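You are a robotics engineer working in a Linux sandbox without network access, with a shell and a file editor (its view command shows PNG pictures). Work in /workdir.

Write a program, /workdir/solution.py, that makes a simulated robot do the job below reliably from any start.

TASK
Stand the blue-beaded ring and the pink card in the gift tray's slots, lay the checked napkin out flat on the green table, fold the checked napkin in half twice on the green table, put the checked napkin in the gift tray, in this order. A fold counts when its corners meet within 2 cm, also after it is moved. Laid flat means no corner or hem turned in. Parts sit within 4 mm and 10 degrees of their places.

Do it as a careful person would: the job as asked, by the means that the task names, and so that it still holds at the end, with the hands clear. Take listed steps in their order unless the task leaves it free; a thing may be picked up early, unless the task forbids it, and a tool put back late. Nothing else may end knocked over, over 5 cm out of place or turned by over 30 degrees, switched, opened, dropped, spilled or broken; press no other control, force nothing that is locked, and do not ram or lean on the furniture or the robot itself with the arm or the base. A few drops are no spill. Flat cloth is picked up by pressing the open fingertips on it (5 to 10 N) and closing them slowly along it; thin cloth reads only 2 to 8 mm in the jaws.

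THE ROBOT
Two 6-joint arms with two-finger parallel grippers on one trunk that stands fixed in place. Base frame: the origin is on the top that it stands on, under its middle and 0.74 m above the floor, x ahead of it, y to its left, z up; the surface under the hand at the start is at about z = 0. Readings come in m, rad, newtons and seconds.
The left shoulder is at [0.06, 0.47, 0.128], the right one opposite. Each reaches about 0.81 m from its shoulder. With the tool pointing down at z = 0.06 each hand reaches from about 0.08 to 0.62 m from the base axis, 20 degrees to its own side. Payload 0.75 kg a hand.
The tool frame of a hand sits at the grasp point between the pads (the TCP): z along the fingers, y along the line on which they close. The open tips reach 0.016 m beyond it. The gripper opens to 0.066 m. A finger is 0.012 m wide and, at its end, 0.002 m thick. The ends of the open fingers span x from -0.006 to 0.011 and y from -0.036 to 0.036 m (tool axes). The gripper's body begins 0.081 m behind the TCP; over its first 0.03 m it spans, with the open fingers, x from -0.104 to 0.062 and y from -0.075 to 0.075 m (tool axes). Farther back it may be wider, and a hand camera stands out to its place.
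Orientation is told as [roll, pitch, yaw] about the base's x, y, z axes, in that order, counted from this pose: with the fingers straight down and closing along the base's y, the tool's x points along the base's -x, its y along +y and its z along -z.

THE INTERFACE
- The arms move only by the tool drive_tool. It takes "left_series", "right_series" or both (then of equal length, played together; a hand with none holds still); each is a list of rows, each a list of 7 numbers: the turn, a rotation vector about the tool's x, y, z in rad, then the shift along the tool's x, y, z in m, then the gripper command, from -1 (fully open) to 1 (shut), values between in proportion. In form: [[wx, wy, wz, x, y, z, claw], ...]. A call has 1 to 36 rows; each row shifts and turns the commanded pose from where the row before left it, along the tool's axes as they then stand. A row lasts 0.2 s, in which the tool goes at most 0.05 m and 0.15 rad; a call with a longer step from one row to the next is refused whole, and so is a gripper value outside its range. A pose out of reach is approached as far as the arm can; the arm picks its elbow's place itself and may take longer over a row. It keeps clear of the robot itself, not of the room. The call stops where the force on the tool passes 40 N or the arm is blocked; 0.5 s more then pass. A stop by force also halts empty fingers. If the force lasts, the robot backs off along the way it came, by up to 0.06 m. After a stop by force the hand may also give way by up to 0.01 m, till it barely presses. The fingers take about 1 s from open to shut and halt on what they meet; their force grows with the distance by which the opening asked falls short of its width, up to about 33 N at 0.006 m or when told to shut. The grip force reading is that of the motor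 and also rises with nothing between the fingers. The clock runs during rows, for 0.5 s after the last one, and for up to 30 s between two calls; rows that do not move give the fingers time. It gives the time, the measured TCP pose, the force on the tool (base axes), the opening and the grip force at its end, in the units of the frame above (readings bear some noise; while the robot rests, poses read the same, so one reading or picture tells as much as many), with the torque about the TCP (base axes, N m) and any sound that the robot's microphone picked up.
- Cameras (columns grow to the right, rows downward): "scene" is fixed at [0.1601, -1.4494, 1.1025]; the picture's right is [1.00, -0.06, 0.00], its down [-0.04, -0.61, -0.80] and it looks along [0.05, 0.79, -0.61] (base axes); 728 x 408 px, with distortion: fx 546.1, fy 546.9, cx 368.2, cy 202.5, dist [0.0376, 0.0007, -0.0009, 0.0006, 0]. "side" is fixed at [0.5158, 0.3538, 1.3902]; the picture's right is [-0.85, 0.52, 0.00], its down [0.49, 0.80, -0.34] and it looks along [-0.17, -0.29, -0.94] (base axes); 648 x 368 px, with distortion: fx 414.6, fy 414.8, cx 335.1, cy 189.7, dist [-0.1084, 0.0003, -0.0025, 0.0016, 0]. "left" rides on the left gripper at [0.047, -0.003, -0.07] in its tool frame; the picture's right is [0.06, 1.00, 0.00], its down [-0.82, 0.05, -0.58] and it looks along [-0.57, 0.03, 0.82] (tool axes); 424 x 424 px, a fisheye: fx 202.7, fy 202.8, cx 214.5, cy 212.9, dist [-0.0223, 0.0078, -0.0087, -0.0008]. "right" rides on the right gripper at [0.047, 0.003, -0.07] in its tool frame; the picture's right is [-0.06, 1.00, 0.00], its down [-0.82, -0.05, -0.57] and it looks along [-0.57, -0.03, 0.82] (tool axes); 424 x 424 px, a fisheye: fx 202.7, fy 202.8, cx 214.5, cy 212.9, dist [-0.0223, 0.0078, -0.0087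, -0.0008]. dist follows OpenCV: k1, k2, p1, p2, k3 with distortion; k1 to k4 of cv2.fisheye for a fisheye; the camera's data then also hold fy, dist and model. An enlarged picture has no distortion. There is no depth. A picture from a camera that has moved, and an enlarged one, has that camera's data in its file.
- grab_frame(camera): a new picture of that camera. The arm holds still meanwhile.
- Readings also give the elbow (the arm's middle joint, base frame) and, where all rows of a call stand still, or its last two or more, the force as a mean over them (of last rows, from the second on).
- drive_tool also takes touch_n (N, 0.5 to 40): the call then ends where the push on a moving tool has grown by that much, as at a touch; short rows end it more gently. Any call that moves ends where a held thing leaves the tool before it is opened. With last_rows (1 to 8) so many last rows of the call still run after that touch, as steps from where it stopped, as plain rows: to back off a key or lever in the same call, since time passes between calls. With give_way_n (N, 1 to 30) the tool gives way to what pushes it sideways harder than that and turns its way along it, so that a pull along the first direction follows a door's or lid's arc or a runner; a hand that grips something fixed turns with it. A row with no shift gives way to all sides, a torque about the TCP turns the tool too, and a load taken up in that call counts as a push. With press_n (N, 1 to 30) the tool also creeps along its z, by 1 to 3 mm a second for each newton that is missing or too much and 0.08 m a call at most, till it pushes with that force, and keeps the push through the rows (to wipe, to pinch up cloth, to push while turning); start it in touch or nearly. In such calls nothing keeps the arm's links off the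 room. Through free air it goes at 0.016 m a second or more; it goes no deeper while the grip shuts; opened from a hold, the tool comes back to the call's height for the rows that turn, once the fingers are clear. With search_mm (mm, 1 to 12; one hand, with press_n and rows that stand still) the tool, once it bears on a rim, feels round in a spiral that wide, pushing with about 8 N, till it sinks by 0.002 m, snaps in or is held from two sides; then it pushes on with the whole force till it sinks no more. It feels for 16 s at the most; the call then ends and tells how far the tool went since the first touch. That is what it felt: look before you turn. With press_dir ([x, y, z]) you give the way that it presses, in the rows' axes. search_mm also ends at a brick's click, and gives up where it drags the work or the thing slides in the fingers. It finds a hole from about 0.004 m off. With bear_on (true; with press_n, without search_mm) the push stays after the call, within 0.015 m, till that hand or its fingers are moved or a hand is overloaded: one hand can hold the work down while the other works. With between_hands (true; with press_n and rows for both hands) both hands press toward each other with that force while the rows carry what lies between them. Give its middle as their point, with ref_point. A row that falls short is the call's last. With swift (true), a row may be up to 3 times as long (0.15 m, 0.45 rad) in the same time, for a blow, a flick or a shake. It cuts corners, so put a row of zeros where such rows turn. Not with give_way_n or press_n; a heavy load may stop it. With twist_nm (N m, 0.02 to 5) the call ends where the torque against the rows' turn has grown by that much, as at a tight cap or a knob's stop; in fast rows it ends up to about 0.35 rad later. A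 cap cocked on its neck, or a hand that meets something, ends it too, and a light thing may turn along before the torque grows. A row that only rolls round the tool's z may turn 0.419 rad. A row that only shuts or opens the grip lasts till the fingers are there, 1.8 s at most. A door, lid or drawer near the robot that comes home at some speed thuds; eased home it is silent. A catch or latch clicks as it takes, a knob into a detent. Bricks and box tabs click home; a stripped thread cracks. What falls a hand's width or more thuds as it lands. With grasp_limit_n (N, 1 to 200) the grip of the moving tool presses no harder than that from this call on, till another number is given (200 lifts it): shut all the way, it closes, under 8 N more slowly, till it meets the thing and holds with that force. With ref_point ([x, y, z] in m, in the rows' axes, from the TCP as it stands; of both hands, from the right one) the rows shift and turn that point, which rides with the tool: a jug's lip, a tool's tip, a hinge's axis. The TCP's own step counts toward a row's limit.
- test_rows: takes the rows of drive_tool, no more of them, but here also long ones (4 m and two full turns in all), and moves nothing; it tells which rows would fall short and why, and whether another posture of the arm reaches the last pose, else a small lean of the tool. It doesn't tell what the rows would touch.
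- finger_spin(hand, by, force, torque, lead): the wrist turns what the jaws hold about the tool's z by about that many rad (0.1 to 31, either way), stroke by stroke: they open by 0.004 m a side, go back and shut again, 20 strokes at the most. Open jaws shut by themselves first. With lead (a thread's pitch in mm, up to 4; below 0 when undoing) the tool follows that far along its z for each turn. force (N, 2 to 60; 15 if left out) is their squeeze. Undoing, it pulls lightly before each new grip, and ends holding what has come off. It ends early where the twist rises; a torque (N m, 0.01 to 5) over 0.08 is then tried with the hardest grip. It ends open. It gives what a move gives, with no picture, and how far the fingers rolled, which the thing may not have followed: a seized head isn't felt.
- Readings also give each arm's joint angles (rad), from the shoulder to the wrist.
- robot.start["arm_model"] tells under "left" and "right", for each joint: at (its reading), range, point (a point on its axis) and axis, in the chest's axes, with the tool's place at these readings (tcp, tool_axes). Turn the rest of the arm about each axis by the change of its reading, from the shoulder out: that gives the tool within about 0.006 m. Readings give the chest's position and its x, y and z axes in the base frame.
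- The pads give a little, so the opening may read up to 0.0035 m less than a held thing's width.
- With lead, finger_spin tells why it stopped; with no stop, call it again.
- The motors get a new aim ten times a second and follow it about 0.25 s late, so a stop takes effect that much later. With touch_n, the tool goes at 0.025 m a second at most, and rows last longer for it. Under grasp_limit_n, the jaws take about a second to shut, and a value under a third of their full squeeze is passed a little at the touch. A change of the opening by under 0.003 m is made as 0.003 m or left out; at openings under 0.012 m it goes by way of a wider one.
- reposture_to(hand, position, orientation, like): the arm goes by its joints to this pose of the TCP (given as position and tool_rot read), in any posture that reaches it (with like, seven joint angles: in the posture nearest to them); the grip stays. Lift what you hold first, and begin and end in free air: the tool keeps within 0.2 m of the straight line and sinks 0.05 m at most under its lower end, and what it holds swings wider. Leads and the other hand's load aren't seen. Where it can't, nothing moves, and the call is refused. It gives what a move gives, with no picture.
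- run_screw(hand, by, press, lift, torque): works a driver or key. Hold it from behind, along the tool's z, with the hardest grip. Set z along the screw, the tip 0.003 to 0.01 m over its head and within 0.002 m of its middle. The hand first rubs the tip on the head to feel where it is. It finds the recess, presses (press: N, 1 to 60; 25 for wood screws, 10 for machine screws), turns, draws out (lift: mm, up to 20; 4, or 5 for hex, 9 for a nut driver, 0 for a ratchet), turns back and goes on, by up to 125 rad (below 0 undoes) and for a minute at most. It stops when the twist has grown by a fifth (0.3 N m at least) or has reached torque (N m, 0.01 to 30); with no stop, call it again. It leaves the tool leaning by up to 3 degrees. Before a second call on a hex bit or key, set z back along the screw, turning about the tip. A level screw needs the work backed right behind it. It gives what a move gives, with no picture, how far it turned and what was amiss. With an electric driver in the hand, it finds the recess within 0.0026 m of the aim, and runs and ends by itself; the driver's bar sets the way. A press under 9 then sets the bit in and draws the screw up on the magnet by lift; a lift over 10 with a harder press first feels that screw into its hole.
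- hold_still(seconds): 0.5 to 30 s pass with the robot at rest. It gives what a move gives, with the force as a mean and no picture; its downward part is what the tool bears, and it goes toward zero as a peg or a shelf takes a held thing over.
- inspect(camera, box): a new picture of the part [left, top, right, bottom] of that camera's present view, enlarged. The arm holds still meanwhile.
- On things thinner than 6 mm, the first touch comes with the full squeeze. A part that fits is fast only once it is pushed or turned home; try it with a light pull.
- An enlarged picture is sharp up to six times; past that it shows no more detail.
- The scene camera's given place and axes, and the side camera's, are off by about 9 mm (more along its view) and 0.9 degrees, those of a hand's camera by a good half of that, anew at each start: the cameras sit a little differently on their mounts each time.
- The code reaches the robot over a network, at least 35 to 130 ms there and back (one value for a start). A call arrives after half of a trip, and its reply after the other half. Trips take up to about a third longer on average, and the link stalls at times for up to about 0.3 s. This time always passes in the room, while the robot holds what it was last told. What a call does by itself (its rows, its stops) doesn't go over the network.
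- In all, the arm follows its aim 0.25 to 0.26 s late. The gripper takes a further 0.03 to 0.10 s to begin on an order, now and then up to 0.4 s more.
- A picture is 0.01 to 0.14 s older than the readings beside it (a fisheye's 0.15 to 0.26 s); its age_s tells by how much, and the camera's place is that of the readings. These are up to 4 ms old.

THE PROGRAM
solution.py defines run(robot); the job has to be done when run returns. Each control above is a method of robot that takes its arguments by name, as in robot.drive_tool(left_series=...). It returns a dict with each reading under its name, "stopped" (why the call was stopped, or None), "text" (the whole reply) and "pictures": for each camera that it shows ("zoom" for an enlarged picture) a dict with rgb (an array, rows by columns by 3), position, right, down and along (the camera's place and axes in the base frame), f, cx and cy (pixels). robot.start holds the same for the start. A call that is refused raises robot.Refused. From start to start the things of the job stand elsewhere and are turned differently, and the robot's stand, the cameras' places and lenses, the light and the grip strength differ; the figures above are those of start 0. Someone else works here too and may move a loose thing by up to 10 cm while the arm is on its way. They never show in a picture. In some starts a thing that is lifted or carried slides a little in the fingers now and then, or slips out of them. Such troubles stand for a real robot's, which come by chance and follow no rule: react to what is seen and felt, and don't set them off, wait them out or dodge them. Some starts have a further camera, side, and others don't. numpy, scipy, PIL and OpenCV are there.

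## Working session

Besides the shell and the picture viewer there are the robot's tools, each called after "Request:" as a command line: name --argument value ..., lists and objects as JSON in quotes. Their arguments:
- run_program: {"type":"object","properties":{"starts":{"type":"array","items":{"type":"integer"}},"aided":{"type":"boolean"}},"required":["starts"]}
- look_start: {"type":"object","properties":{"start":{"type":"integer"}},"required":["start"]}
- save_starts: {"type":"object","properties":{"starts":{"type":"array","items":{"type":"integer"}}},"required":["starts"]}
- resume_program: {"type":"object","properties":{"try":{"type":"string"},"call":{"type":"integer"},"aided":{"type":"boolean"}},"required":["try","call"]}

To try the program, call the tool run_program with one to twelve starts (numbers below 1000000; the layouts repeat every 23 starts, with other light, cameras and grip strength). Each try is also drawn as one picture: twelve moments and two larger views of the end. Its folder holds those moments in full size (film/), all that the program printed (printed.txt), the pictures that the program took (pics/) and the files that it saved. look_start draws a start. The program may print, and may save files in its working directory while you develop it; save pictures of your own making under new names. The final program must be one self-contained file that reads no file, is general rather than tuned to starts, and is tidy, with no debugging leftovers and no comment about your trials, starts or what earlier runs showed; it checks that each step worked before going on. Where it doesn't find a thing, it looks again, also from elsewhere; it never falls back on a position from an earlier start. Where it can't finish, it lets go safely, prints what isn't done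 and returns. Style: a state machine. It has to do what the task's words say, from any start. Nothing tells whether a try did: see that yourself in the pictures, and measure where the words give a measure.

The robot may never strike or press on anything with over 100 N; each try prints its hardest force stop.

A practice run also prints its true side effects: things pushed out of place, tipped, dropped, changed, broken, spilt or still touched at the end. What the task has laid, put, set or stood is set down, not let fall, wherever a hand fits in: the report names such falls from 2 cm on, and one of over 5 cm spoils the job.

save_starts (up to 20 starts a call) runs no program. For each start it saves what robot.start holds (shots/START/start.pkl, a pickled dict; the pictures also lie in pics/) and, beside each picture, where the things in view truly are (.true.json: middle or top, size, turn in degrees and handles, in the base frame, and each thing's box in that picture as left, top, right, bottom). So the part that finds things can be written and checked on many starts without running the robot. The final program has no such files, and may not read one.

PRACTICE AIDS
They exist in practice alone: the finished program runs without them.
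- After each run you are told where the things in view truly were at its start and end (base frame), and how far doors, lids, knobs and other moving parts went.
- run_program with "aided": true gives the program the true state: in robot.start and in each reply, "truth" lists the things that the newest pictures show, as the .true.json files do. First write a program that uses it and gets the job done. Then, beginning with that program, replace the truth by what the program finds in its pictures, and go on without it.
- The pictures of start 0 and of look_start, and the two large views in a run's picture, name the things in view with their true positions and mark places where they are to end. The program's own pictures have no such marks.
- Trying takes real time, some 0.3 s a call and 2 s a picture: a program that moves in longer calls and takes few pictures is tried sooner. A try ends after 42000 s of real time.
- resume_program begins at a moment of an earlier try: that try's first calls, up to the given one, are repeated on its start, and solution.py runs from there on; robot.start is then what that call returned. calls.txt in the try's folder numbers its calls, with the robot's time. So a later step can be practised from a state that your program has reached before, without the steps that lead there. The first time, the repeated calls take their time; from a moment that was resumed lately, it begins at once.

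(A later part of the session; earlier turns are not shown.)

```bash
cd /workdir; cat src/i_job.py
```

```text
from h_parts import *

# ---------------------------------------------------------------------------- the job

BENCH_SIDE = np.array([0.19, 0.26, 0.0])        # round here the things are looked for first

# A state may be entered so often, a search in vain counting thrice. After a trouble in it, the job goes on in
# its fallback state.
State = namedtuple("State", "visits fallback")
STATES = {"survey": State(3, "survey"),
          "ring": State(14, "ring"),
          "card": State(10, "card"),
          "check_card": State(5, "check_card"),
          "stand_back": State(5, "stand_back"),
          "clear_table": State(4, "clear_table"),
          "inspect_napkin": State(70, "inspect_napkin"),
          "flatten": State(45, "inspect_napkin"),
          "turn_out_corner": State(16, "inspect_napkin"),
          "first_fold": State(10, "inspect_napkin"),
          "place_napkin": State(30, "inspect_napkin"),
          "second_fold": State(8, "inspect_napkin"),
          "stow_napkin": State(6, "inspect_napkin"),
          "block_back": State(5, "block_back")}
STEPS = ["stand the ring in its slot", "stand the card in its slot", "lay the napkin out flat",
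         "fold the napkin twice", "put the napkin in the tray"]


class Job:
    """The job as a state machine. Each state is a method that does a step and returns the next state."""

    def __init__(self, robot):
        self.body = Body(robot)
        self.room, self.left, self.right = self.body.room, self.body.left, self.body.right
        self.visits = Counter()
        self.done = 0               # of the STEPS
        self.unsure = set()         # things to look for anew before they are handled
        self.tray = None            # its x, y and yaw
        self.napkin = BENCH         # where it was last seen or laid
        self.top = None             # its last view
        self.folds = 0              # begun since it last lay flat
        self.facing = X             # the way that its open edge faces, or else its last fold
        self.used = []              # places of the last pinches
        self.tugs = 0               # at its corners since it was last spread

    def run(self, state="survey"):
        while state and self.visits[state] < STATES[state].visits:
            self.visits[state] += 1
            LOG('state', state)
            try:
                state = getattr(self, state)()
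            except (Trouble, self.body.robot.Refused) as trouble:
                print(f"{state}: {trouble}")
                LOG('trouble', trouble)
                self.visits[state] += 2 * isinstance(trouble, Unseen)
                self.recover(trouble)
                state = STATES[state].fallback
        self.finish()

    # ------------------------------------------------------------------------ states

    def survey(self):
        """Calibrate the arms and their cameras on the table and the tray, and find the things."""
        body, room = self.body, self.room
        for arm in body.arms:
            body.synchronise(arm)
        pictures = survey(body, 0.02 * (self.visits["survey"] - 1))
        tray = guess_tray(pictures)
        if tray is None:
            raise Trouble("the tray is not in view")
        table, tray, miss = calibrate(body.arms, pictures, tray)
        LOG('calibrated', table, tray, miss)
        if miss > 0.6:
            raise Trouble("the pictures don't agree")
        room.table = table
        self.note_tray(tray)
        body.greens = {arm: np.median([p.green for p in pictures if p.arm is arm], axis=0) for arm in body.arms}
        pictures = [picture for picture in pictures if picture.arm is self.left]
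        for name in ("ring", "full stand", "block"):
            frame = spot(room, name, pictures, BENCH_SIDE, 0.5)
            if frame is None:
                find(body, name, BENCH_SIDE)
            else:
                note_place(room, name, frame)
        room.boxes.pop("napkin", None)
        heap = TopView(pictures, room, 0.02)
        centre, size, degrees = cv2.minAreaRect(heap.outline[:, :2].astype(np.float32))
        self.napkin = heap.middle
        room.boxes["napkin"] = Box(at_height(centre, 0), np.radians(degrees), size, 0.08)
        return "ring"

    def ring(self):
        """One move of the ring: onto its foot, to the right hand, or into its slot."""
        body, slot = self.body, self.slot("ring")
        frame, places = self.locate("ring"), hand_over_places(self.room, "ring")
        if has_fallen(frame):
            arms = sorted(body.arms, key=lambda arm: norm(frame.p - arm.shoulder))
            if not any(bring(body, arm, "fallen ring", places) for arm in arms):
                raise Trouble("the fallen ring is out of reach")
            return "ring"
        slot = None if self.is_far(frame) else slot_in(body, self.right, "ring", slot)
        if slot is None:
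            if not any(bring(body, self.left, name, places) for name in ("ring", "cornered ring")):
                raise Trouble("the ring is out of reach")
            return "ring"
        seen = measure(body, self.right, "ring", shifted(slot, SLOT_FLOOR * Z), LOOSE)
        if seen is None:
            raise Trouble("the ring is not in its slot")
        note_place(self.room, "ring", seen)
        if not is_seated(seen, slot):
            return "ring"
        self.done = 1
        return "card"

    def card(self):
        """One move of the card: in its stand to the right hand, or from there into its slot."""
        body, slot = self.body, self.slot("card")
        far = self.right.cargo is None and self.is_far(self.locate("card"))
        if not far and slot_in(body, self.right, "card", slot):
            return "check_card"
        if not bring(body, self.left, "full stand", hand_over_places(self.room, "stand")):
            nudge_stand(body, self.left)
        return "card"

    def check_card(self):
        slot = self.slot("card")
        seen = card_in_slot(self.body, self.right, slot)
        if seen is None:
            raise Unseen("the card is not in its slot")
        if not is_seated(seen, slot):
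            retake_card(self.body, self.right, seen)
            return "card"
        self.done = 2
        return "stand_back"

    def stand_back(self):
        return "clear_table" if self.put_back("stand") else "stand_back"

    def clear_table(self):
        """Move the ring's block aside if the napkin would sweep over it."""
        self.unsure.add("block")
        frame = self.locate("block")
        if box_distance(WORK, rectangle(frame.p, bearing(frame.R[:, 0]), BLOCK.size, 0.0)).min() < 0.005:
            if not any(bring(self.body, arm, "block", places_aside(self.room, frame)) for arm in self.body.arms):
                raise Trouble("the block is out of reach")
            return "clear_table"
        del self.room.boxes["napkin"]
        return "inspect_napkin"

    def inspect_napkin(self):
        """See how the napkin lies, and go on from there."""
        top = self.top = see_napkin(self.body, self.napkin)
        self.napkin, quad = top.middle, top.quad()
        folds = folds_of(quad)
        LOG('napkin', top, folds)
        if self.folds == 2 and lies_in(top, self.room.boxes["bed"]):
            self.done = 5
            return "block_back"
        if folds is None or folds > self.folds or box_distance(WORK, top.outline).max() > 0.1:
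            self.done = 2
            return "flatten"
        if folds == 0 and quad.cuts.max() > 0.008:
            self.done = 2
            return "turn_out_corner" if quad.cuts.max() < 0.03 and self.tugs < 2 else "flatten"
        self.done = 3 + folds // 2
        if folds == 0:
            return "first_fold"
        near, far = top.across(self.facing)
        self.facing, (centre, facing) = unit(near - far), self.station()
        if norm((near + far)[:2] / 2 - centre[:2]) > 0.03 or self.facing @ facing < 0.985:
            return "place_napkin"
        return "second_fold" if folds == 1 else "stow_napkin"

    def flatten(self):
        """Spread the napkin by the likeliest hem; if it lies in a heap or shows none, trail it out by a corner."""
        body, top, used = self.body, self.top, self.used
        self.folds = self.tugs = 0
        hems = [hem._replace(merit=hem.merit - 0.3 * sum(staleness(grip.p, used) for grip in hem.grips))
                for hem in (top.hems() if self.visits["flatten"] > 1 else [])]
        for hem in sorted(hems, key=lambda hem: -hem.merit)[:10]:
            lay = hem.merit > 0.45 and plan_spread(body, hem, top.middle)
            if lay:
                LOG('hem', hem)
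                self.used = used[-4:] + [grip.p for grip in hem.grips]
                spread(body, lay, hem.lengthwise)
                self.used, self.napkin = [arm.pose.p for arm in body.arms], BENCH
                return "inspect_napkin"
        poses, path = plan_trail(body, top, used)
        LOG('trail', poses)
        self.used = used[-4:] + [pose.p for pose in poses.values()]
        pinch(body, poses)
        self.napkin = BENCH
        body.follow(path, step=0.033, free=False, skip=["bed"])
        release(body, list(poses))
        self.used = []
        return "inspect_napkin"

    def turn_out_corner(self):
        corners, _, _, cuts = self.top.quad()
        k = np.argmax(cuts)
        self.tugs += 1
        free_corner(self.body, corners[k], unit(corners[k] - corners.mean(0)), cuts[k])
        return "inspect_napkin"

    def first_fold(self):
        self.folds = 0
        fold_first(self.body, self.top.quad().corners)
        self.folds, self.facing, self.napkin = 1, X, BENCH
        return "inspect_napkin"

    def place_napkin(self):
        """Slide the folded napkin round to where it is handy for its next step."""
        middle, (centre, facing) = np.mean(self.top.across(self.facing), axis=0), self.station()
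        turn, along = np.clip(wrap(bearing(facing) - bearing(self.facing)), -1.7, 1.7), np.cross(Z, self.facing)
        if self.folds == 1:
            along *= np.sign(along @ (Y - X))
            grips = {arm: Grip(middle + 0.11 * arm.side * along, bearing(self.facing)) for arm in self.body.arms}
        else:
            grips = {self.right: Grip(middle, bearing(along))}
        slide(self.body, grips, centre, turn, TOUCH + 0.003 * self.folds)
        self.facing, self.napkin = rot(turn * Z) @ self.facing, centre
        return "inspect_napkin"

    def second_fold(self):
        fold_second(self.body, *self.top.across(self.facing))
        self.folds, self.facing = 2, -X
        return "inspect_napkin"

    def stow_napkin(self):
        self.note_tray(find_tray(self.body, self.tray))
        bed = self.room.boxes["bed"]
        stow(self.body, self.top.across(self.facing)[0], self.facing, bed)
        self.napkin = bed.centre
        return "inspect_napkin"

    def block_back(self):
        return None if self.put_back("block") else "block_back"

    # ------------------------------------------------------------------------ helpers of the states

    def note_tray(self, tray):
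        self.tray = tray
        self.room.boxes.update({name: in_tray(tray, box) for name, box in TRAY_PARTS.items()})

    def slot(self, name):
        if "tray" in self.unsure:
            self.note_tray(find_tray(self.body, self.tray))
            self.unsure.remove("tray")
        return frame_of(in_tray(self.tray, SLOTTED[name]))

    def locate(self, name):
        """A thing's frame; after a trouble it is looked for anew."""
        place = ITEMS[name].place
        if place in self.unsure:
            find(self.body, name, self.room.frames[place].p)
            self.unsure.remove(place)
        return self.room.frames[place]

    def is_far(self, frame):
        """Whether a thing is better brought nearer than taken by the right hand where it stands."""
        return norm((frame.p - self.right.shoulder)[:2]) > 0.6

    def is_home(self, name):
        home = self.room.homes.get(name)
        off = home and compose(inverse(home), self.room.frames[name])
        return home is None or (norm(off.p) < 0.043 and off.R[0, 0] > 0.94)

    def put_back(self, name):
        """Stand a block where it was first grasped, or as near as a hand gets; tells whether it is seen there."""
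        if not self.is_home(name):
            self.locate(name)
            goals = places_near(self.room.homes[name])
            arm = next((arm for arm in self.body.arms if bring(self.body, arm, name, goals)), None)
            seen = arm and measure(self.body, arm, name, self.room.frames[name])
            if not seen:
                raise Trouble(f"the {name} is not back in its place")
            note_place(self.room, name, seen)
        return self.is_home(name)

    def station(self):
        """Where the folded napkin is to lie for its next step, and the way that it is to face."""
        bed = self.room.boxes["bed"]
        toward = heading(bed.yaw - np.pi / 2)
        return (BENCH - 0.01 * X, Y) if self.folds == 1 else (bed.centre - 0.3 * toward, toward)

    def attempt(self, action, *arguments):
        """Do something that may fail without further harm; tells whether it worked."""
        try:
            action(*arguments)
            return True
        except (Trouble, self.body.robot.Refused) as trouble:
            LOG('trouble', trouble)
            print(f"while letting go: {trouble}")
            return False

    def recover(self, trouble, keep_card=True):
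        """Set down what the hands hold, and raise them. A card is kept, as it can't be picked off the table."""
        body = self.body
        self.unsure |= {"ring", "stand", "block"} | ({"tray"} if "slot" in str(trouble) else set())
        for arm in body.arms:
            if not isinstance(trouble, (Stopped, NoWay)):
                arm.push = np.zeros(3)
            if arm.cargo and (isinstance(trouble, Lost) or arm.gap < arm.cargo.grasp.width - 0.006):
                name, arm.cargo, frame = arm.cargo.name, None, compose(arm.pose, arm.cargo.held)
                if name != "card":
                    note_place(self.room, name, level(frame, 0.0))
            if arm.cargo and not (keep_card and arm.cargo.name == "card"):
                self.attempt(carry, body, arm, hand_over_places(self.room, arm.cargo.name))
                self.attempt(put_down, body, arm)
        holders = [arm for arm in body.arms if holds_cloth(arm)]
        for arm in body.arms:
            if arm.cargo is None and arm not in holders and arm.pose.p[2] < 0.1:
                self.attempt(body.grip, {arm: max(arm.width, DEEP_BITE)})
                self.attempt(withdraw, body, [arm])
        if holders:
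            self.napkin = at_height(holders[0].pose.p, 0)
            self.attempt(lower_cloth, body, holders)
            self.attempt(release, body, holders)

    def finish(self):
        """Let go, put back what was moved aside, clear the hands and tell what is not done."""
        if self.done < len(STEPS):
            self.recover(Trouble("giving up"), keep_card=False)
            for name in ("stand", "block") if self.done > 1 else ():
                self.attempt(self.put_back, name)
        self.attempt(self.body.travel, {arm: arm.parked for arm in self.body.arms})
        left = STEPS[self.done:] + [f"put the {name} back" for name in ("stand", "block") if not self.is_home(name)]
        print("Not done: " + "; ".join(left) + "." if left else "All done.")


def run(robot):
    Job(robot).run()
```

```bash
cd /workdir; cat src/e_body.py src/f_map.py
```

```text
from d_calib import *

# ---------------------------------------------------------------------------- motion

ROW_SHIFT, ROW_TURN, ROWS = 0.038, 0.125, 36    # longest row that is planned, and rows in a call
CEILING = 0.075                                 # hands that travel keep above this
ARM_BASE = np.array([0.1, 0.08])                # radius and height of the room that an arm's base takes

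Box = namedtuple("Box", "centre yaw size top")
Choice = namedtuple("Choice", "cost pose q")


def box_distance(box, points):
    local = (points - at_height(box.centre, 0)) @ rot(box.yaw * Z)
    return outside(np.abs(local) - [box.size[0] / 2, box.size[1] / 2, box.top])


class Room:
    """What the arms have to keep clear of. Walls may rise from the table's far and left edges."""

    def __init__(self, shoulders):
        self.shoulders = shoulders
        self.table = np.array([0.0, 0.72, 0.57, 0.07, 0.6])
        self.frames, self.homes = {}, {}    # of the loose things: where they are, and where they were first grasped
        self.boxes = {"mast": Box(-0.02 * X, 0.0, (0.09, 0.045), 1.0),
                      "mast's foot": Box(np.zeros(3), 0.0, (0.1, 0.1), 0.1)}

    def distance(self, points, skip=()):
        """How far points are from the walls and the things on the table."""
        gaps = [self.table[1 + k] - 0.005 - points @ heading(self.table[0] + k * np.pi / 2) for k in (0, 1)]
        gaps += [drum_distance(shoulder, ARM_BASE, points) for shoulder in self.shoulders]
        return np.min(gaps + [box_distance(box, points) for name, box in self.boxes.items() if name not in skip], axis=0)

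    def on_table(self, points):
        """How far points are inside the table's edges."""
        return np.min([self.table[1 + k] - points @ heading(self.table[0] + k * np.pi / 2) for k in range(4)], axis=0)

    def clearance(self, balls, floor=0.0, skip=()):
        """Least gap of an arm's balls to the room; its fingers may touch the table, but no raised floor."""
        centres, radii = balls
        above = (centres[:, 2] - radii - floor)[:None if floor else Arm.SOLID]
        return min((self.distance(centres, skip) - radii).min(), above.min())


def gap_between(balls, others):
    return (norm(balls[0][:, None] - others[0]) - balls[1][:, None] - others[1]).min()


class Body:
    """Moves both arms by poses that the hands truly are to have, and takes pictures."""

    def __init__(self, robot):
        self.robot = robot
        self.left, self.right = self.arms = [Arm(robot.start, name) for name in ("left", "right")]
        self.room = Room([arm.shoulder for arm in self.arms])
        self.greens = {}

    def other(self, arm):
        return self.right if arm is self.left else self.left

    def note(self, reply):
        for arm in self.arms:
            arm.read(reply)
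        return reply

    def synchronise(self, arm):
        """Make the arm's commanded pose known, by sending it to where it is."""
        p, R = arm.reading
        turn = Rotation.from_matrix(R @ DOWN).as_euler("xyz")
        arm.take_reading_as_command()
        self.note(self.robot.reposture_to(hand=arm.name, position=(p - R @ TIP).tolist(),
                                          orientation=turn.tolist(), like=np.insert(arm.q, 2, 0.0).tolist()))

    def clearance(self, postures, floor=0.0, skip=()):
        """Least gap of the arms at these joint angles to the room and to the other arm."""
        balls = {arm: arm.balls(postures.get(arm, arm.goal)) for arm in self.arms}
        gaps = [self.room.clearance(balls[arm], floor, skip) for arm in postures]
        return min(gaps if "arms" in skip else gaps + [gap_between(*balls.values()) - 0.01])

    def ranked(self, arm, poses, costs=None, skip=()):
        """Those poses that the arm has reach and room for, with their cost and joint angles, easiest first."""
        choices = []
        for pose, cost in zip(poses, np.zeros(len(poses)) if costs is None else costs):
            q = arm.solve(pose)
            room = -1 if q is None else self.room.clearance(arm.balls(q), skip=skip)
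            if room > 0.003:
                cost += (np.exp(-room / 0.015) + np.exp(-arm.margin(q) / 0.15) + 0.5 * (1 + pose.R[2, 2])
                         + 0.05 * norm(q - arm.goal) + 0.03 * q[5] ** 2)
                choices.append(Choice(cost, pose, q))
        return sorted(choices, key=lambda choice: choice.cost)

    def play(self, tracks, free=True, **options):
        """Run tracks, each a list of joint angles and openings; a short one waits at its end."""
        series = {arm: [] for arm in tracks}
        for i in range(max(len(track) for track in tracks.values())):
            steps = {arm: (arm.command, *arm.order(*track[min(i, len(track) - 1)])) for arm, track in tracks.items()}
            parts = max(rows_between(old, new, 0.047, 0.145) for old, new, _ in steps.values())
            for arm, (old, new, claw) in steps.items():
                poses = [blend(old, new, k / parts) for k in range(parts + 1)]
                series[arm] += [drive_row(a, b, claw) for a, b in zip(poses, poses[1:])]
        for first in range(0, max(map(len, series.values())), ROWS):
            reply = self.note(self.robot.drive_tool(
                **{arm.name + "_series": rows[first:first + ROWS] for arm, rows in series.items()}, **options))
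            if reply["stopped"] or "approached as far as" in reply["text"]:
                for arm in tracks:
                    arm.push = np.zeros(3)
                    arm.berth += 0.005 * ("the robot's body" in reply["text"])
                    self.synchronise(arm)
                why = reply["stopped"] or "a row fell short"
                raise Lost(why) if "left the tool" in why else Stopped(why)
        for arm in tracks if free else ():
            arm.learn()

    def plan(self, paths, starts, step=ROW_SHIFT, skip=()):
        """Joint angles, row by row, that take the hands in straight lines through equally long lists of poses."""
        corners = {arm: [arm.pose_at(starts[arm])] + list(path) for arm, path in paths.items()}
        least = min(0.0, self.clearance(starts, skip=skip) - 0.002)
        rows = [starts]
        for k in range(min(map(len, paths.values()))):
            count = max(rows_between(*corner[k:k + 2], step, ROW_TURN) for corner in corners.values())
            for t in np.arange(1, count + 1) / count:
                poses = {arm: blend(*corner[k:k + 2], t) for arm, corner in corners.items()}
                rows.append({arm: arm.solve(pose, rows[-1][arm]) for arm, pose in poses.items()})
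                if any(q is None for q in rows[-1].values()) or self.clearance(rows[-1], skip=skip) < least:
                    raise NoWay(f"no way through {[pose.p.round(2).tolist() for pose in poses.values()]}")
        return {arm: [row[arm] for row in rows[1:]] for arm in paths}

    def run(self, plans, widths=None, rest=0, **options):
        self.play({arm: [(q, (widths or {}).get(arm, arm.width)) for q in plan + plan[-1:] * rest]
                   for arm, plan in plans.items()}, **options)

    def follow(self, paths, step=ROW_SHIFT, skip=(), **options):
        self.run(self.plan(paths, {arm: arm.goal for arm in paths}, step, skip), **options)

    def move(self, poses, **options):
        self.follow({arm: [pose] for arm, pose in poses.items()}, **options)

    def swing(self, stops):
        """Joint angles, row by row, that pass through these postures with each joint at an even pace."""
        rows = []
        for a, b in zip(stops, stops[1:]):
            ways = [[arm.pose_at(q) for q in np.linspace(a[arm], b[arm], 7)] for arm in a]
            pace = max(max(norm(v.p - u.p) / ROW_SHIFT, norm(rotvec(v.R @ u.R.T)) / ROW_TURN)
                       for way in ways for u, v in zip(way, way[1:]))
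            count = max(1, int(np.ceil(6 * pace)))
            rows += [{arm: a[arm] + (b[arm] - a[arm]) * (i + 1) / count for arm in a} for i in range(count)]
        return rows

    def detours(self, starts, ends):
        """Lists of postures to pass through, the simplest first."""
        def raised(postures, by, apart):
            found = {arm: arm.solve(arm.upright(pose.p + by * Z + apart * arm.side * Y, yaw_of(pose.R)), q)
                     for arm, q in postures.items() for pose in [arm.pose_at(q)]}
            return {arm: postures[arm] if q is None else q for arm, q in found.items()}

        yield []
        lifts = [(raised(starts, *way), raised(ends, *way)) for way in ((0.06, 0), (0.06, 0.1), (0.15, 0))]
        for first, last in lifts:
            yield from ([first], [last], [first, last])
            for arm in starts if len(starts) > 1 else ():
                yield [first, {**first, arm: last[arm]}, last]
        aside = {arm: np.r_[arm.parked[:5], (starts[arm][5] + ends[arm][5]) / 2] for arm in starts}
        for (first, _), (_, last) in itertools.product(lifts[1:], repeat=2):
            for arm in starts:
                yield [first, {**first, arm: aside[arm]}, {**last, arm: aside[arm]}, last]
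            yield [first, aside, last]
        rng = np.random.default_rng(0)
        for _ in range(60):
            via = {arm: (first[arm] + last[arm]) / 2 + rng.normal(0, 0.35, 6) * [1, 1, 1, 0.5, 1, 1] for arm in starts}
            if all(arm.margin(q) > 0 for arm, q in via.items()):
                yield from ([via], [first, via, last])

    def travel(self, postures, widths=None, rest=1, skip=()):
        """Take the arms to these joint angles by a way that is well clear of everything."""
        starts = {arm: arm.goal for arm in postures}
        at_start, at_end = (self.clearance(stop, CEILING, skip) - 0.003 for stop in (starts, postures))
        for vias in self.detours(starts, postures):
            rows = self.swing([starts, *vias, postures])
            if all(self.clearance(row, CEILING, skip) > min(0.02, at_start + 0.003 * i,
                                                            at_end + 0.003 * (len(rows) - 1 - i))
                   for i, row in enumerate(rows)):
                return self.run({arm: [row[arm] for row in rows] for arm in postures}, widths, rest)
        raise NoWay("no free way for the arms")

    def alone(self, arm, q):
        """Postures for this arm at q, with the other one out of the way."""
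        return {arm: q, self.other(arm): self.other(arm).parked}

    def settle(self, poses, tolerance=0.001, tries=3, skip=()):
        """Move in free air, and correct till the fingertips are within a tolerance."""
        for _ in range(tries):
            poses = {arm: pose for arm, pose in poses.items() if norm(arm.pose.p - pose.p) > tolerance}
            if poses:
                self.move(poses, rest=1, skip=skip)

    def bear_down(self, arms, force):
        """From just above, lower the fingertips till they sink no more, and press with this force."""
        for arm in arms:
            arm.push = -force * Z
        for _ in range(10):
            heights = {arm: arm.pose.p[2] for arm in arms}
            self.play({arm: [(arm.goal, arm.width)] * 2 for arm in arms}, free=False)
            arms = [arm for arm in arms if heights[arm] - arm.pose.p[2] > 0.0008]
            if not arms:
                return
            for arm in arms:
                sunk = shifted(arm.chain(arm.goal)[0], (arm.pose.p[2] - heights[arm]) * Z)
                arm.goal = arm.invert(sunk, arm.goal)[0]
        raise Trouble("the fingertips found nothing to bear on")

    def grip(self, widths, pace=None, **options):
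        """Set the openings; with a pace, by about so much in each row."""
        count = 1 if pace is None else max(1, int(max(abs(w - arm.width) for arm, w in widths.items()) / pace))
        self.play({arm: [(arm.goal + 0.0003 * ((count - 1 - i) % 2), arm.width + (w - arm.width) * (i + 1) / count)
                         for i in range(count)] for arm, w in widths.items()}, free=False, **options)

    def look(self, arm):
        data = self.robot.grab_frame(camera=arm.name)["pictures"][arm.name]
        return Picture(arm, data, self.greens.get(arm))

    def zoom(self, arm, point, radius):
        """An enlarged picture of a ball around a point."""
        view = View(self.robot.start["pictures"][arm.name], arm.camera_at(arm.q))
        half = view.focal[0] * min(np.arctan2(radius, norm(point - view.p)), 0.64)
        box = np.clip(view.project(point) + [[-half], [half]], 0, 2 * view.centre.min())
        data = self.robot.inspect(camera=arm.name, box=[int(v) for v in box.ravel()])["pictures"]["zoom"]
        return Picture(arm, data, self.greens.get(arm))


# Tips' x, y (toward the arm's own side) and z, the tool's yaw (inward) and lean, and the lean's bearing.
SURVEY = {"left": [(0.38, 0.33, 0.24, 0.3, 0.0, 0.3), (0.33, 0.34, 0.18, -0.9, 0.0, 0.0),
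                   (0.36, 0.25, 0.16, 0.9, -0.3, 0.9), (0.30, 0.22, 0.20, 2.3, -0.1, 0.9),
                   (0.24, 0.12, 0.17, 2.6, 0.2, 2.0), (0.33, 0.00, 0.20, 1.5, 0.35, 1.2),
                   (0.42, -0.08, 0.15, 1.3, 0.75, 1.0), (0.27, -0.12, 0.16, 1.0, 0.7, 1.2)],
          "right": [(0.36, 0.16, 0.22, 0.9, 0.3, 0.9), (0.27, 0.14, 0.17, 2.4, 0.0, 0.9),
                    (0.26, 0.36, 0.24, 0.0, -0.2, 0.5), (0.38, 0.30, 0.14, -0.7, 0.0, 0.0),
                    (0.31, 0.32, 0.17, 0.9, -0.35, 0.6), (0.45, 0.36, 0.19, 0.1, -0.1, 0.3),
                    (0.33, 0.42, 0.20, -1.4, 0.2, -0.8), (0.42, 0.42, 0.13, 2.0, 0.3, 1.5)]}


def survey(body, higher):
    """Pictures of the table from a round of postures, raised by so much."""
    pictures = []
    for stop in zip(*(SURVEY[arm.name] for arm in body.arms)):
        postures = {}
        for arm, (x, y, z, yaw, lean, toward) in zip(body.arms, stop):
            postures[arm] = arm.solve(Pose(np.array([x, arm.side * y, z + higher]),
                                           attitude(-arm.side * yaw, lean, -arm.side * toward)))
        body.travel(postures, widths=dict.fromkeys(body.arms, OPEN))
        pictures += [body.look(arm) for arm in body.arms]
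    return pictures
from f_things import *

# ---------------------------------------------------------------------------- the napkin, seen from above

SIDE = 0.34                 # of the napkin
BITE = 0.046                # the jaws' opening for a pinch

Corner = namedtuple("Corner", "index p outward angle true")
Grip = namedtuple("Grip", "p across")       # where to pinch, and the bearing along which the jaws close
# Corners, lengths of the sides, how far the outline strays from the sides, and how far it stays from each corner.
Quad = namedtuple("Quad", "corners sides strays cuts")
Hem = namedtuple("Hem", "merit grips lengthwise")       # lengthwise grips close along the hem


def checks(image, mask):
    """For each cell a number whose angle is four times that of the checks, and whose size is up to one."""
    def blur(values, width, order=0):
        return ndimage.gaussian_filter(values.astype(np.float32), width, order)

    image = (image - blur(image * mask, 5) / np.maximum(blur(mask, 5), 1e-3)) * mask
    saddle = blur(image, 2, (0, 2)) - blur(image, 2, (2, 0)) + 2j * blur(image, 2, (1, 1))
    return mask * saddle ** 2 / np.maximum(blur(np.abs(saddle) ** 2, 4), 1e-4)


def fit_line(points):
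    """A point on the line through these points, and its direction from the first toward the last."""
    direction = np.linalg.svd(points - points.mean(0), full_matrices=False)[2][0]
    return points.mean(0), direction * np.sign(direction @ (points[-1] - points[0]))


def crossing(first, second):
    (a, u), (b, v) = first, second
    return a + u * np.cross(b - a, v)[2] / np.cross(u, v)[2]


class TopView:
    """The napkin as several pictures show it, laid onto a grid at the height of a level."""

    CELL = 0.002

    def __init__(self, pictures, room, level=0.002, centre=(0.37, 0.02), size=(0.8, 1.25)):
        self.origin = at_height(np.asarray(centre[:2]) - np.asarray(size) / 2, level)
        points = self.points(np.moveaxis(np.indices((np.array(size) / self.CELL).astype(int))[::-1], 0, -1))
        total, cloth, weave = (np.zeros(points.shape[:2], kind) for kind in (float, float, complex))
        bed = box_distance(room.boxes["bed"], points) < 0.005
        self.rgb = np.zeros(points.shape)  # dev
        for picture in pictures:
            view = picture.view()
            pixels = view.project(points)
            blue, red = sample(picture.blue, pixels), sample(picture.red, pixels)
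            free = in_sight(picture, points) & (sample(picture.light, pixels) > 0.25)
            weight = np.minimum(ndimage.distance_transform_edt(free) / 10, 1) ** 2
            weight *= (view.p[2] / norm(points - view.p)) ** 4 / norm(points - view.p) ** 2
            share = np.clip((red + 0.5 * blue) / 0.195, 0, 1) * (blue > red)
            share[bed] = ndimage.binary_closing(blue - red > 0.25, np.ones((9, 9)))[bed]
            total += weight
            cloth += weight * share
            weave += weight * checks(blue - red, ndimage.binary_erosion(free & (share > 0.5)))
            self.rgb += weight[..., None] * np.stack([sample(picture.rgb[..., k], pixels) for k in range(3)], -1)  # dev
        seen = total > 0.02
        total = np.maximum(total, 1e-9)
        self.rgb /= total[..., None]  # dev
        self.share, self.weave = cloth / total, weave / total
        self.bare = ndimage.binary_dilation(seen & (self.share < 0.5), iterations=3) * 1.0
        cloth = ndimage.binary_opening(seen & (room.distance(points, ["bed"]) > 0) & (self.share >= 0.5))
        found = blobs(ndimage.binary_fill_holes(cloth), 500)
        if not found:
            raise Unseen("the napkin is not in view")
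        self.mask = max(found, key=lambda blob: np.abs(self.weave[blob]).sum())
        self.depth = (ndimage.distance_transform_edt(self.mask) - 0.5) * self.CELL
        self.cloth = self.points(pixels_of(self.mask))
        self.area, self.middle = len(self.cloth) * self.CELL ** 2, self.cloth.mean(0)
        self.outline = self.trace()

    def points(self, cells):
        return self.origin + self.CELL * np.concatenate([cells[..., ::-1], 0 * cells[..., :1]], -1)

    def cells(self, points):
        return (np.asarray(points) - self.origin)[..., 1::-1] / self.CELL

    def trace(self):
        """Points round the napkin, a cell apart and counter-clockwise."""
        fine = cv2.resize(ndimage.gaussian_filter(self.mask.astype(np.float32), 0.7), None, fx=3, fy=3) > 0.5
        contour = max(cv2.findContours(fine.astype(np.uint8), cv2.RETR_EXTERNAL, cv2.CHAIN_APPROX_NONE)[0], key=len)
        points = ndimage.gaussian_filter1d(self.points((contour[:, 0] - 1) / 3), 2, axis=0, mode="wrap")
        along = np.r_[0, np.cumsum(norm(np.diff(points, axis=0)))]
        return np.array([np.interp(np.arange(0, along[-1], self.CELL), along, c) for c in points.T]).T

    def at(self, index):
        return self.outline[np.asarray(index) % len(self.outline)]

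    def grain(self, point, radius=0.018):
        """Bearing of the checks round a point, up to quarter turns, and how plain it is."""
        weave = self.weave[self.mask][norm(self.cloth - point) < radius]
        return -np.angle(weave.sum()) / 4, abs(weave.sum()) / max(np.abs(weave).sum(), 1e-9)

    def corners(self, span=13):
        """The outline's convex corners; true ones are square, with both sides along the checks."""
        index = np.arange(len(self.outline))
        back, on = (unit(self.at(index + k * span) - self.at(index + k * 2)) for k in (-1, 1))
        turn = np.arctan2(np.cross(-back, on)[:, 2], (-back * on).sum(1))
        corners = []
        for i in np.flatnonzero((turn > 0.5) & (turn == ndimage.maximum_filter1d(turn, span, mode="wrap"))):
            sides = [fit_line(self.at(i + k * np.arange(3, span + 1))) for k in (-1, 1)]
            p, inward = crossing(*sides), unit(sides[0][1] + sides[1][1])
            p = p if norm(p - self.at(i)) < 0.008 else self.at(i)
            angle = np.arccos(np.clip(sides[0][1] @ sides[1][1], -1, 1))
            grain, plain = self.grain(p + 0.025 * inward)
            askew = abs(wrap(bearing(inward) + np.pi / 4 - grain, np.pi / 2))
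            square = np.exp(-((angle - 1.52) / 0.35) ** 2 - (askew / 0.3) ** 2) * min(1, 0.4 + plain)
            pointed = 0.6 * np.clip((1.3 - angle) / 0.3, 0, 1)
            if sample(self.bare, self.cells(self.at(i + np.arange(-span, span + 1)))).min() > 0.5:
                corners.append(Corner(i, p, -inward, angle, max(square, pointed)))
        return corners

    def has_room(self, grip):
        """Whether both open fingertips would stand on the cloth."""
        tips = [grip.p + a * (BITE / 2 + 0.003) * heading(grip.across) + b * 0.006 * heading(grip.across + np.pi / 2)
                for a in (1, -1) for b in (1, -1)]
        return sample(self.depth, self.cells(tips)).min() > 0.003

    def grip_at(self, indices, lengthwise):
        """The first grip across or along the outline, at one of these places, that has room."""
        sense = np.sign(indices[-1] - indices[0])
        for i in indices:
            along = fit_line(self.at(i + sense * np.arange(-4, 13)))[1]
            inward = sense * np.cross(Z, along)
            grip = Grip(self.at(i) + 0.013 * inward, bearing(along)) if lengthwise else Grip(
                self.at(i) + (BITE / 2 + 0.009) * inward, bearing(inward))
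            if self.has_room(grip):
                return grip
        return None

    def straight_run(self, corner, sense, corners):
        """The places of the outline from a corner on, for as long as it runs about straight."""
        run = corner.index + sense * np.arange(int(1.06 * SIDE / self.CELL))
        for end in range(20, len(run)):
            points = self.at(run[:end]) - corner.p
            if np.abs(np.cross(unit(points[-1]), points)[:, 2]).max() > 0.008 + 0.04 * norm(points[-1]):
                break
        last = [(k, other) for other in corners for k in range(max(20, end - 20), min(end + 5, len(run)))
                if (run[k] - other.index) % len(self.outline) == 0]
        return (run[:last[0][0] + 1], last[0][1].true) if last else (run[:end - 8], 0.0)

    def hems(self):
        """Straight stretches of the outline to spread the napkin by, the likeliest whole hems first."""
        corners, hems = self.corners(), []
        for corner, sense in itertools.product(corners, (1, -1)):
            run, true = self.straight_run(corner, sense, corners)
            a, b = self.at(run[[0, -1]])
            if norm(b - a) < 0.12:
                continue
            inward = sense * np.cross(Z, unit(b - a))
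            grains = [self.grain(p + 0.014 * inward, 0.015)[0] for p in self.at(run[6:-6:8])]
            along = np.mean(np.abs(wrap(np.array(grains) - bearing(b - a), np.pi / 2)) < 0.3)
            merit = norm(b - a) / SIDE * (0.4 + along) + 0.5 * (corner.true + true)
            for lengthwise, least, reach in ((False, 0.1, 0.016), (True, 0.16, 0.034)):
                grips = [self.grip_at(ends[4:len(run) // 2], lengthwise) for ends in (run, run[::-1])]
                if None not in grips and norm(grips[0].p - grips[1].p) > least:
                    short = sum(max(abs((grip.p - end) @ unit(b - a)) - reach, 0) for grip, end in zip(grips, (a, b)))
                    hems.append(Hem(merit - 6 * short + 0.3 * lengthwise * (norm(b - a) - 0.24) / 0.1, grips, lengthwise))
        return sorted(hems, key=lambda hem: -hem.merit)

    def quad(self):
        """Straight sides fitted to the outline."""
        corners = np.c_[cv2.boxPoints(cv2.minAreaRect(self.outline[:, :2].astype(np.float32))), [self.origin[2]] * 4]
        for _ in range(3):
            along = unit(np.roll(corners, -1, 0) - corners)
            off = np.abs(np.cross(along, self.outline[:, None] - corners)[..., 2])
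            apart = norm(self.outline[:, None] - corners)
            inner = apart.min(1) > 0.012 + 1.4 * apart.min(0).clip(0, 0.03)[apart.argmin(1)]
            points = [self.outline[inner & (off.argmin(1) == k)] for k in range(4)]
            if min(map(len, points)) < 10:
                return Quad(corners, np.zeros(4), 1.0, np.ones(4))
            sides = [fit_line(side) for side in points]
            corners = np.array([crossing(sides[k - 1], sides[k]) for k in range(4)])
        return Quad(corners, norm(np.roll(corners, -1, 0) - corners), off.min(1)[inner].max(),
                    norm(self.outline[:, None] - corners).min(0))

    def across(self, facing):
        """The middles of the side that about faces a way, and of the side opposite."""
        corners = self.quad().corners
        middles = (corners + np.roll(corners, -1, 0)) / 2
        k = np.argmax(unit(middles - corners.mean(0)) @ facing)
        return middles[k], middles[k - 2]
```

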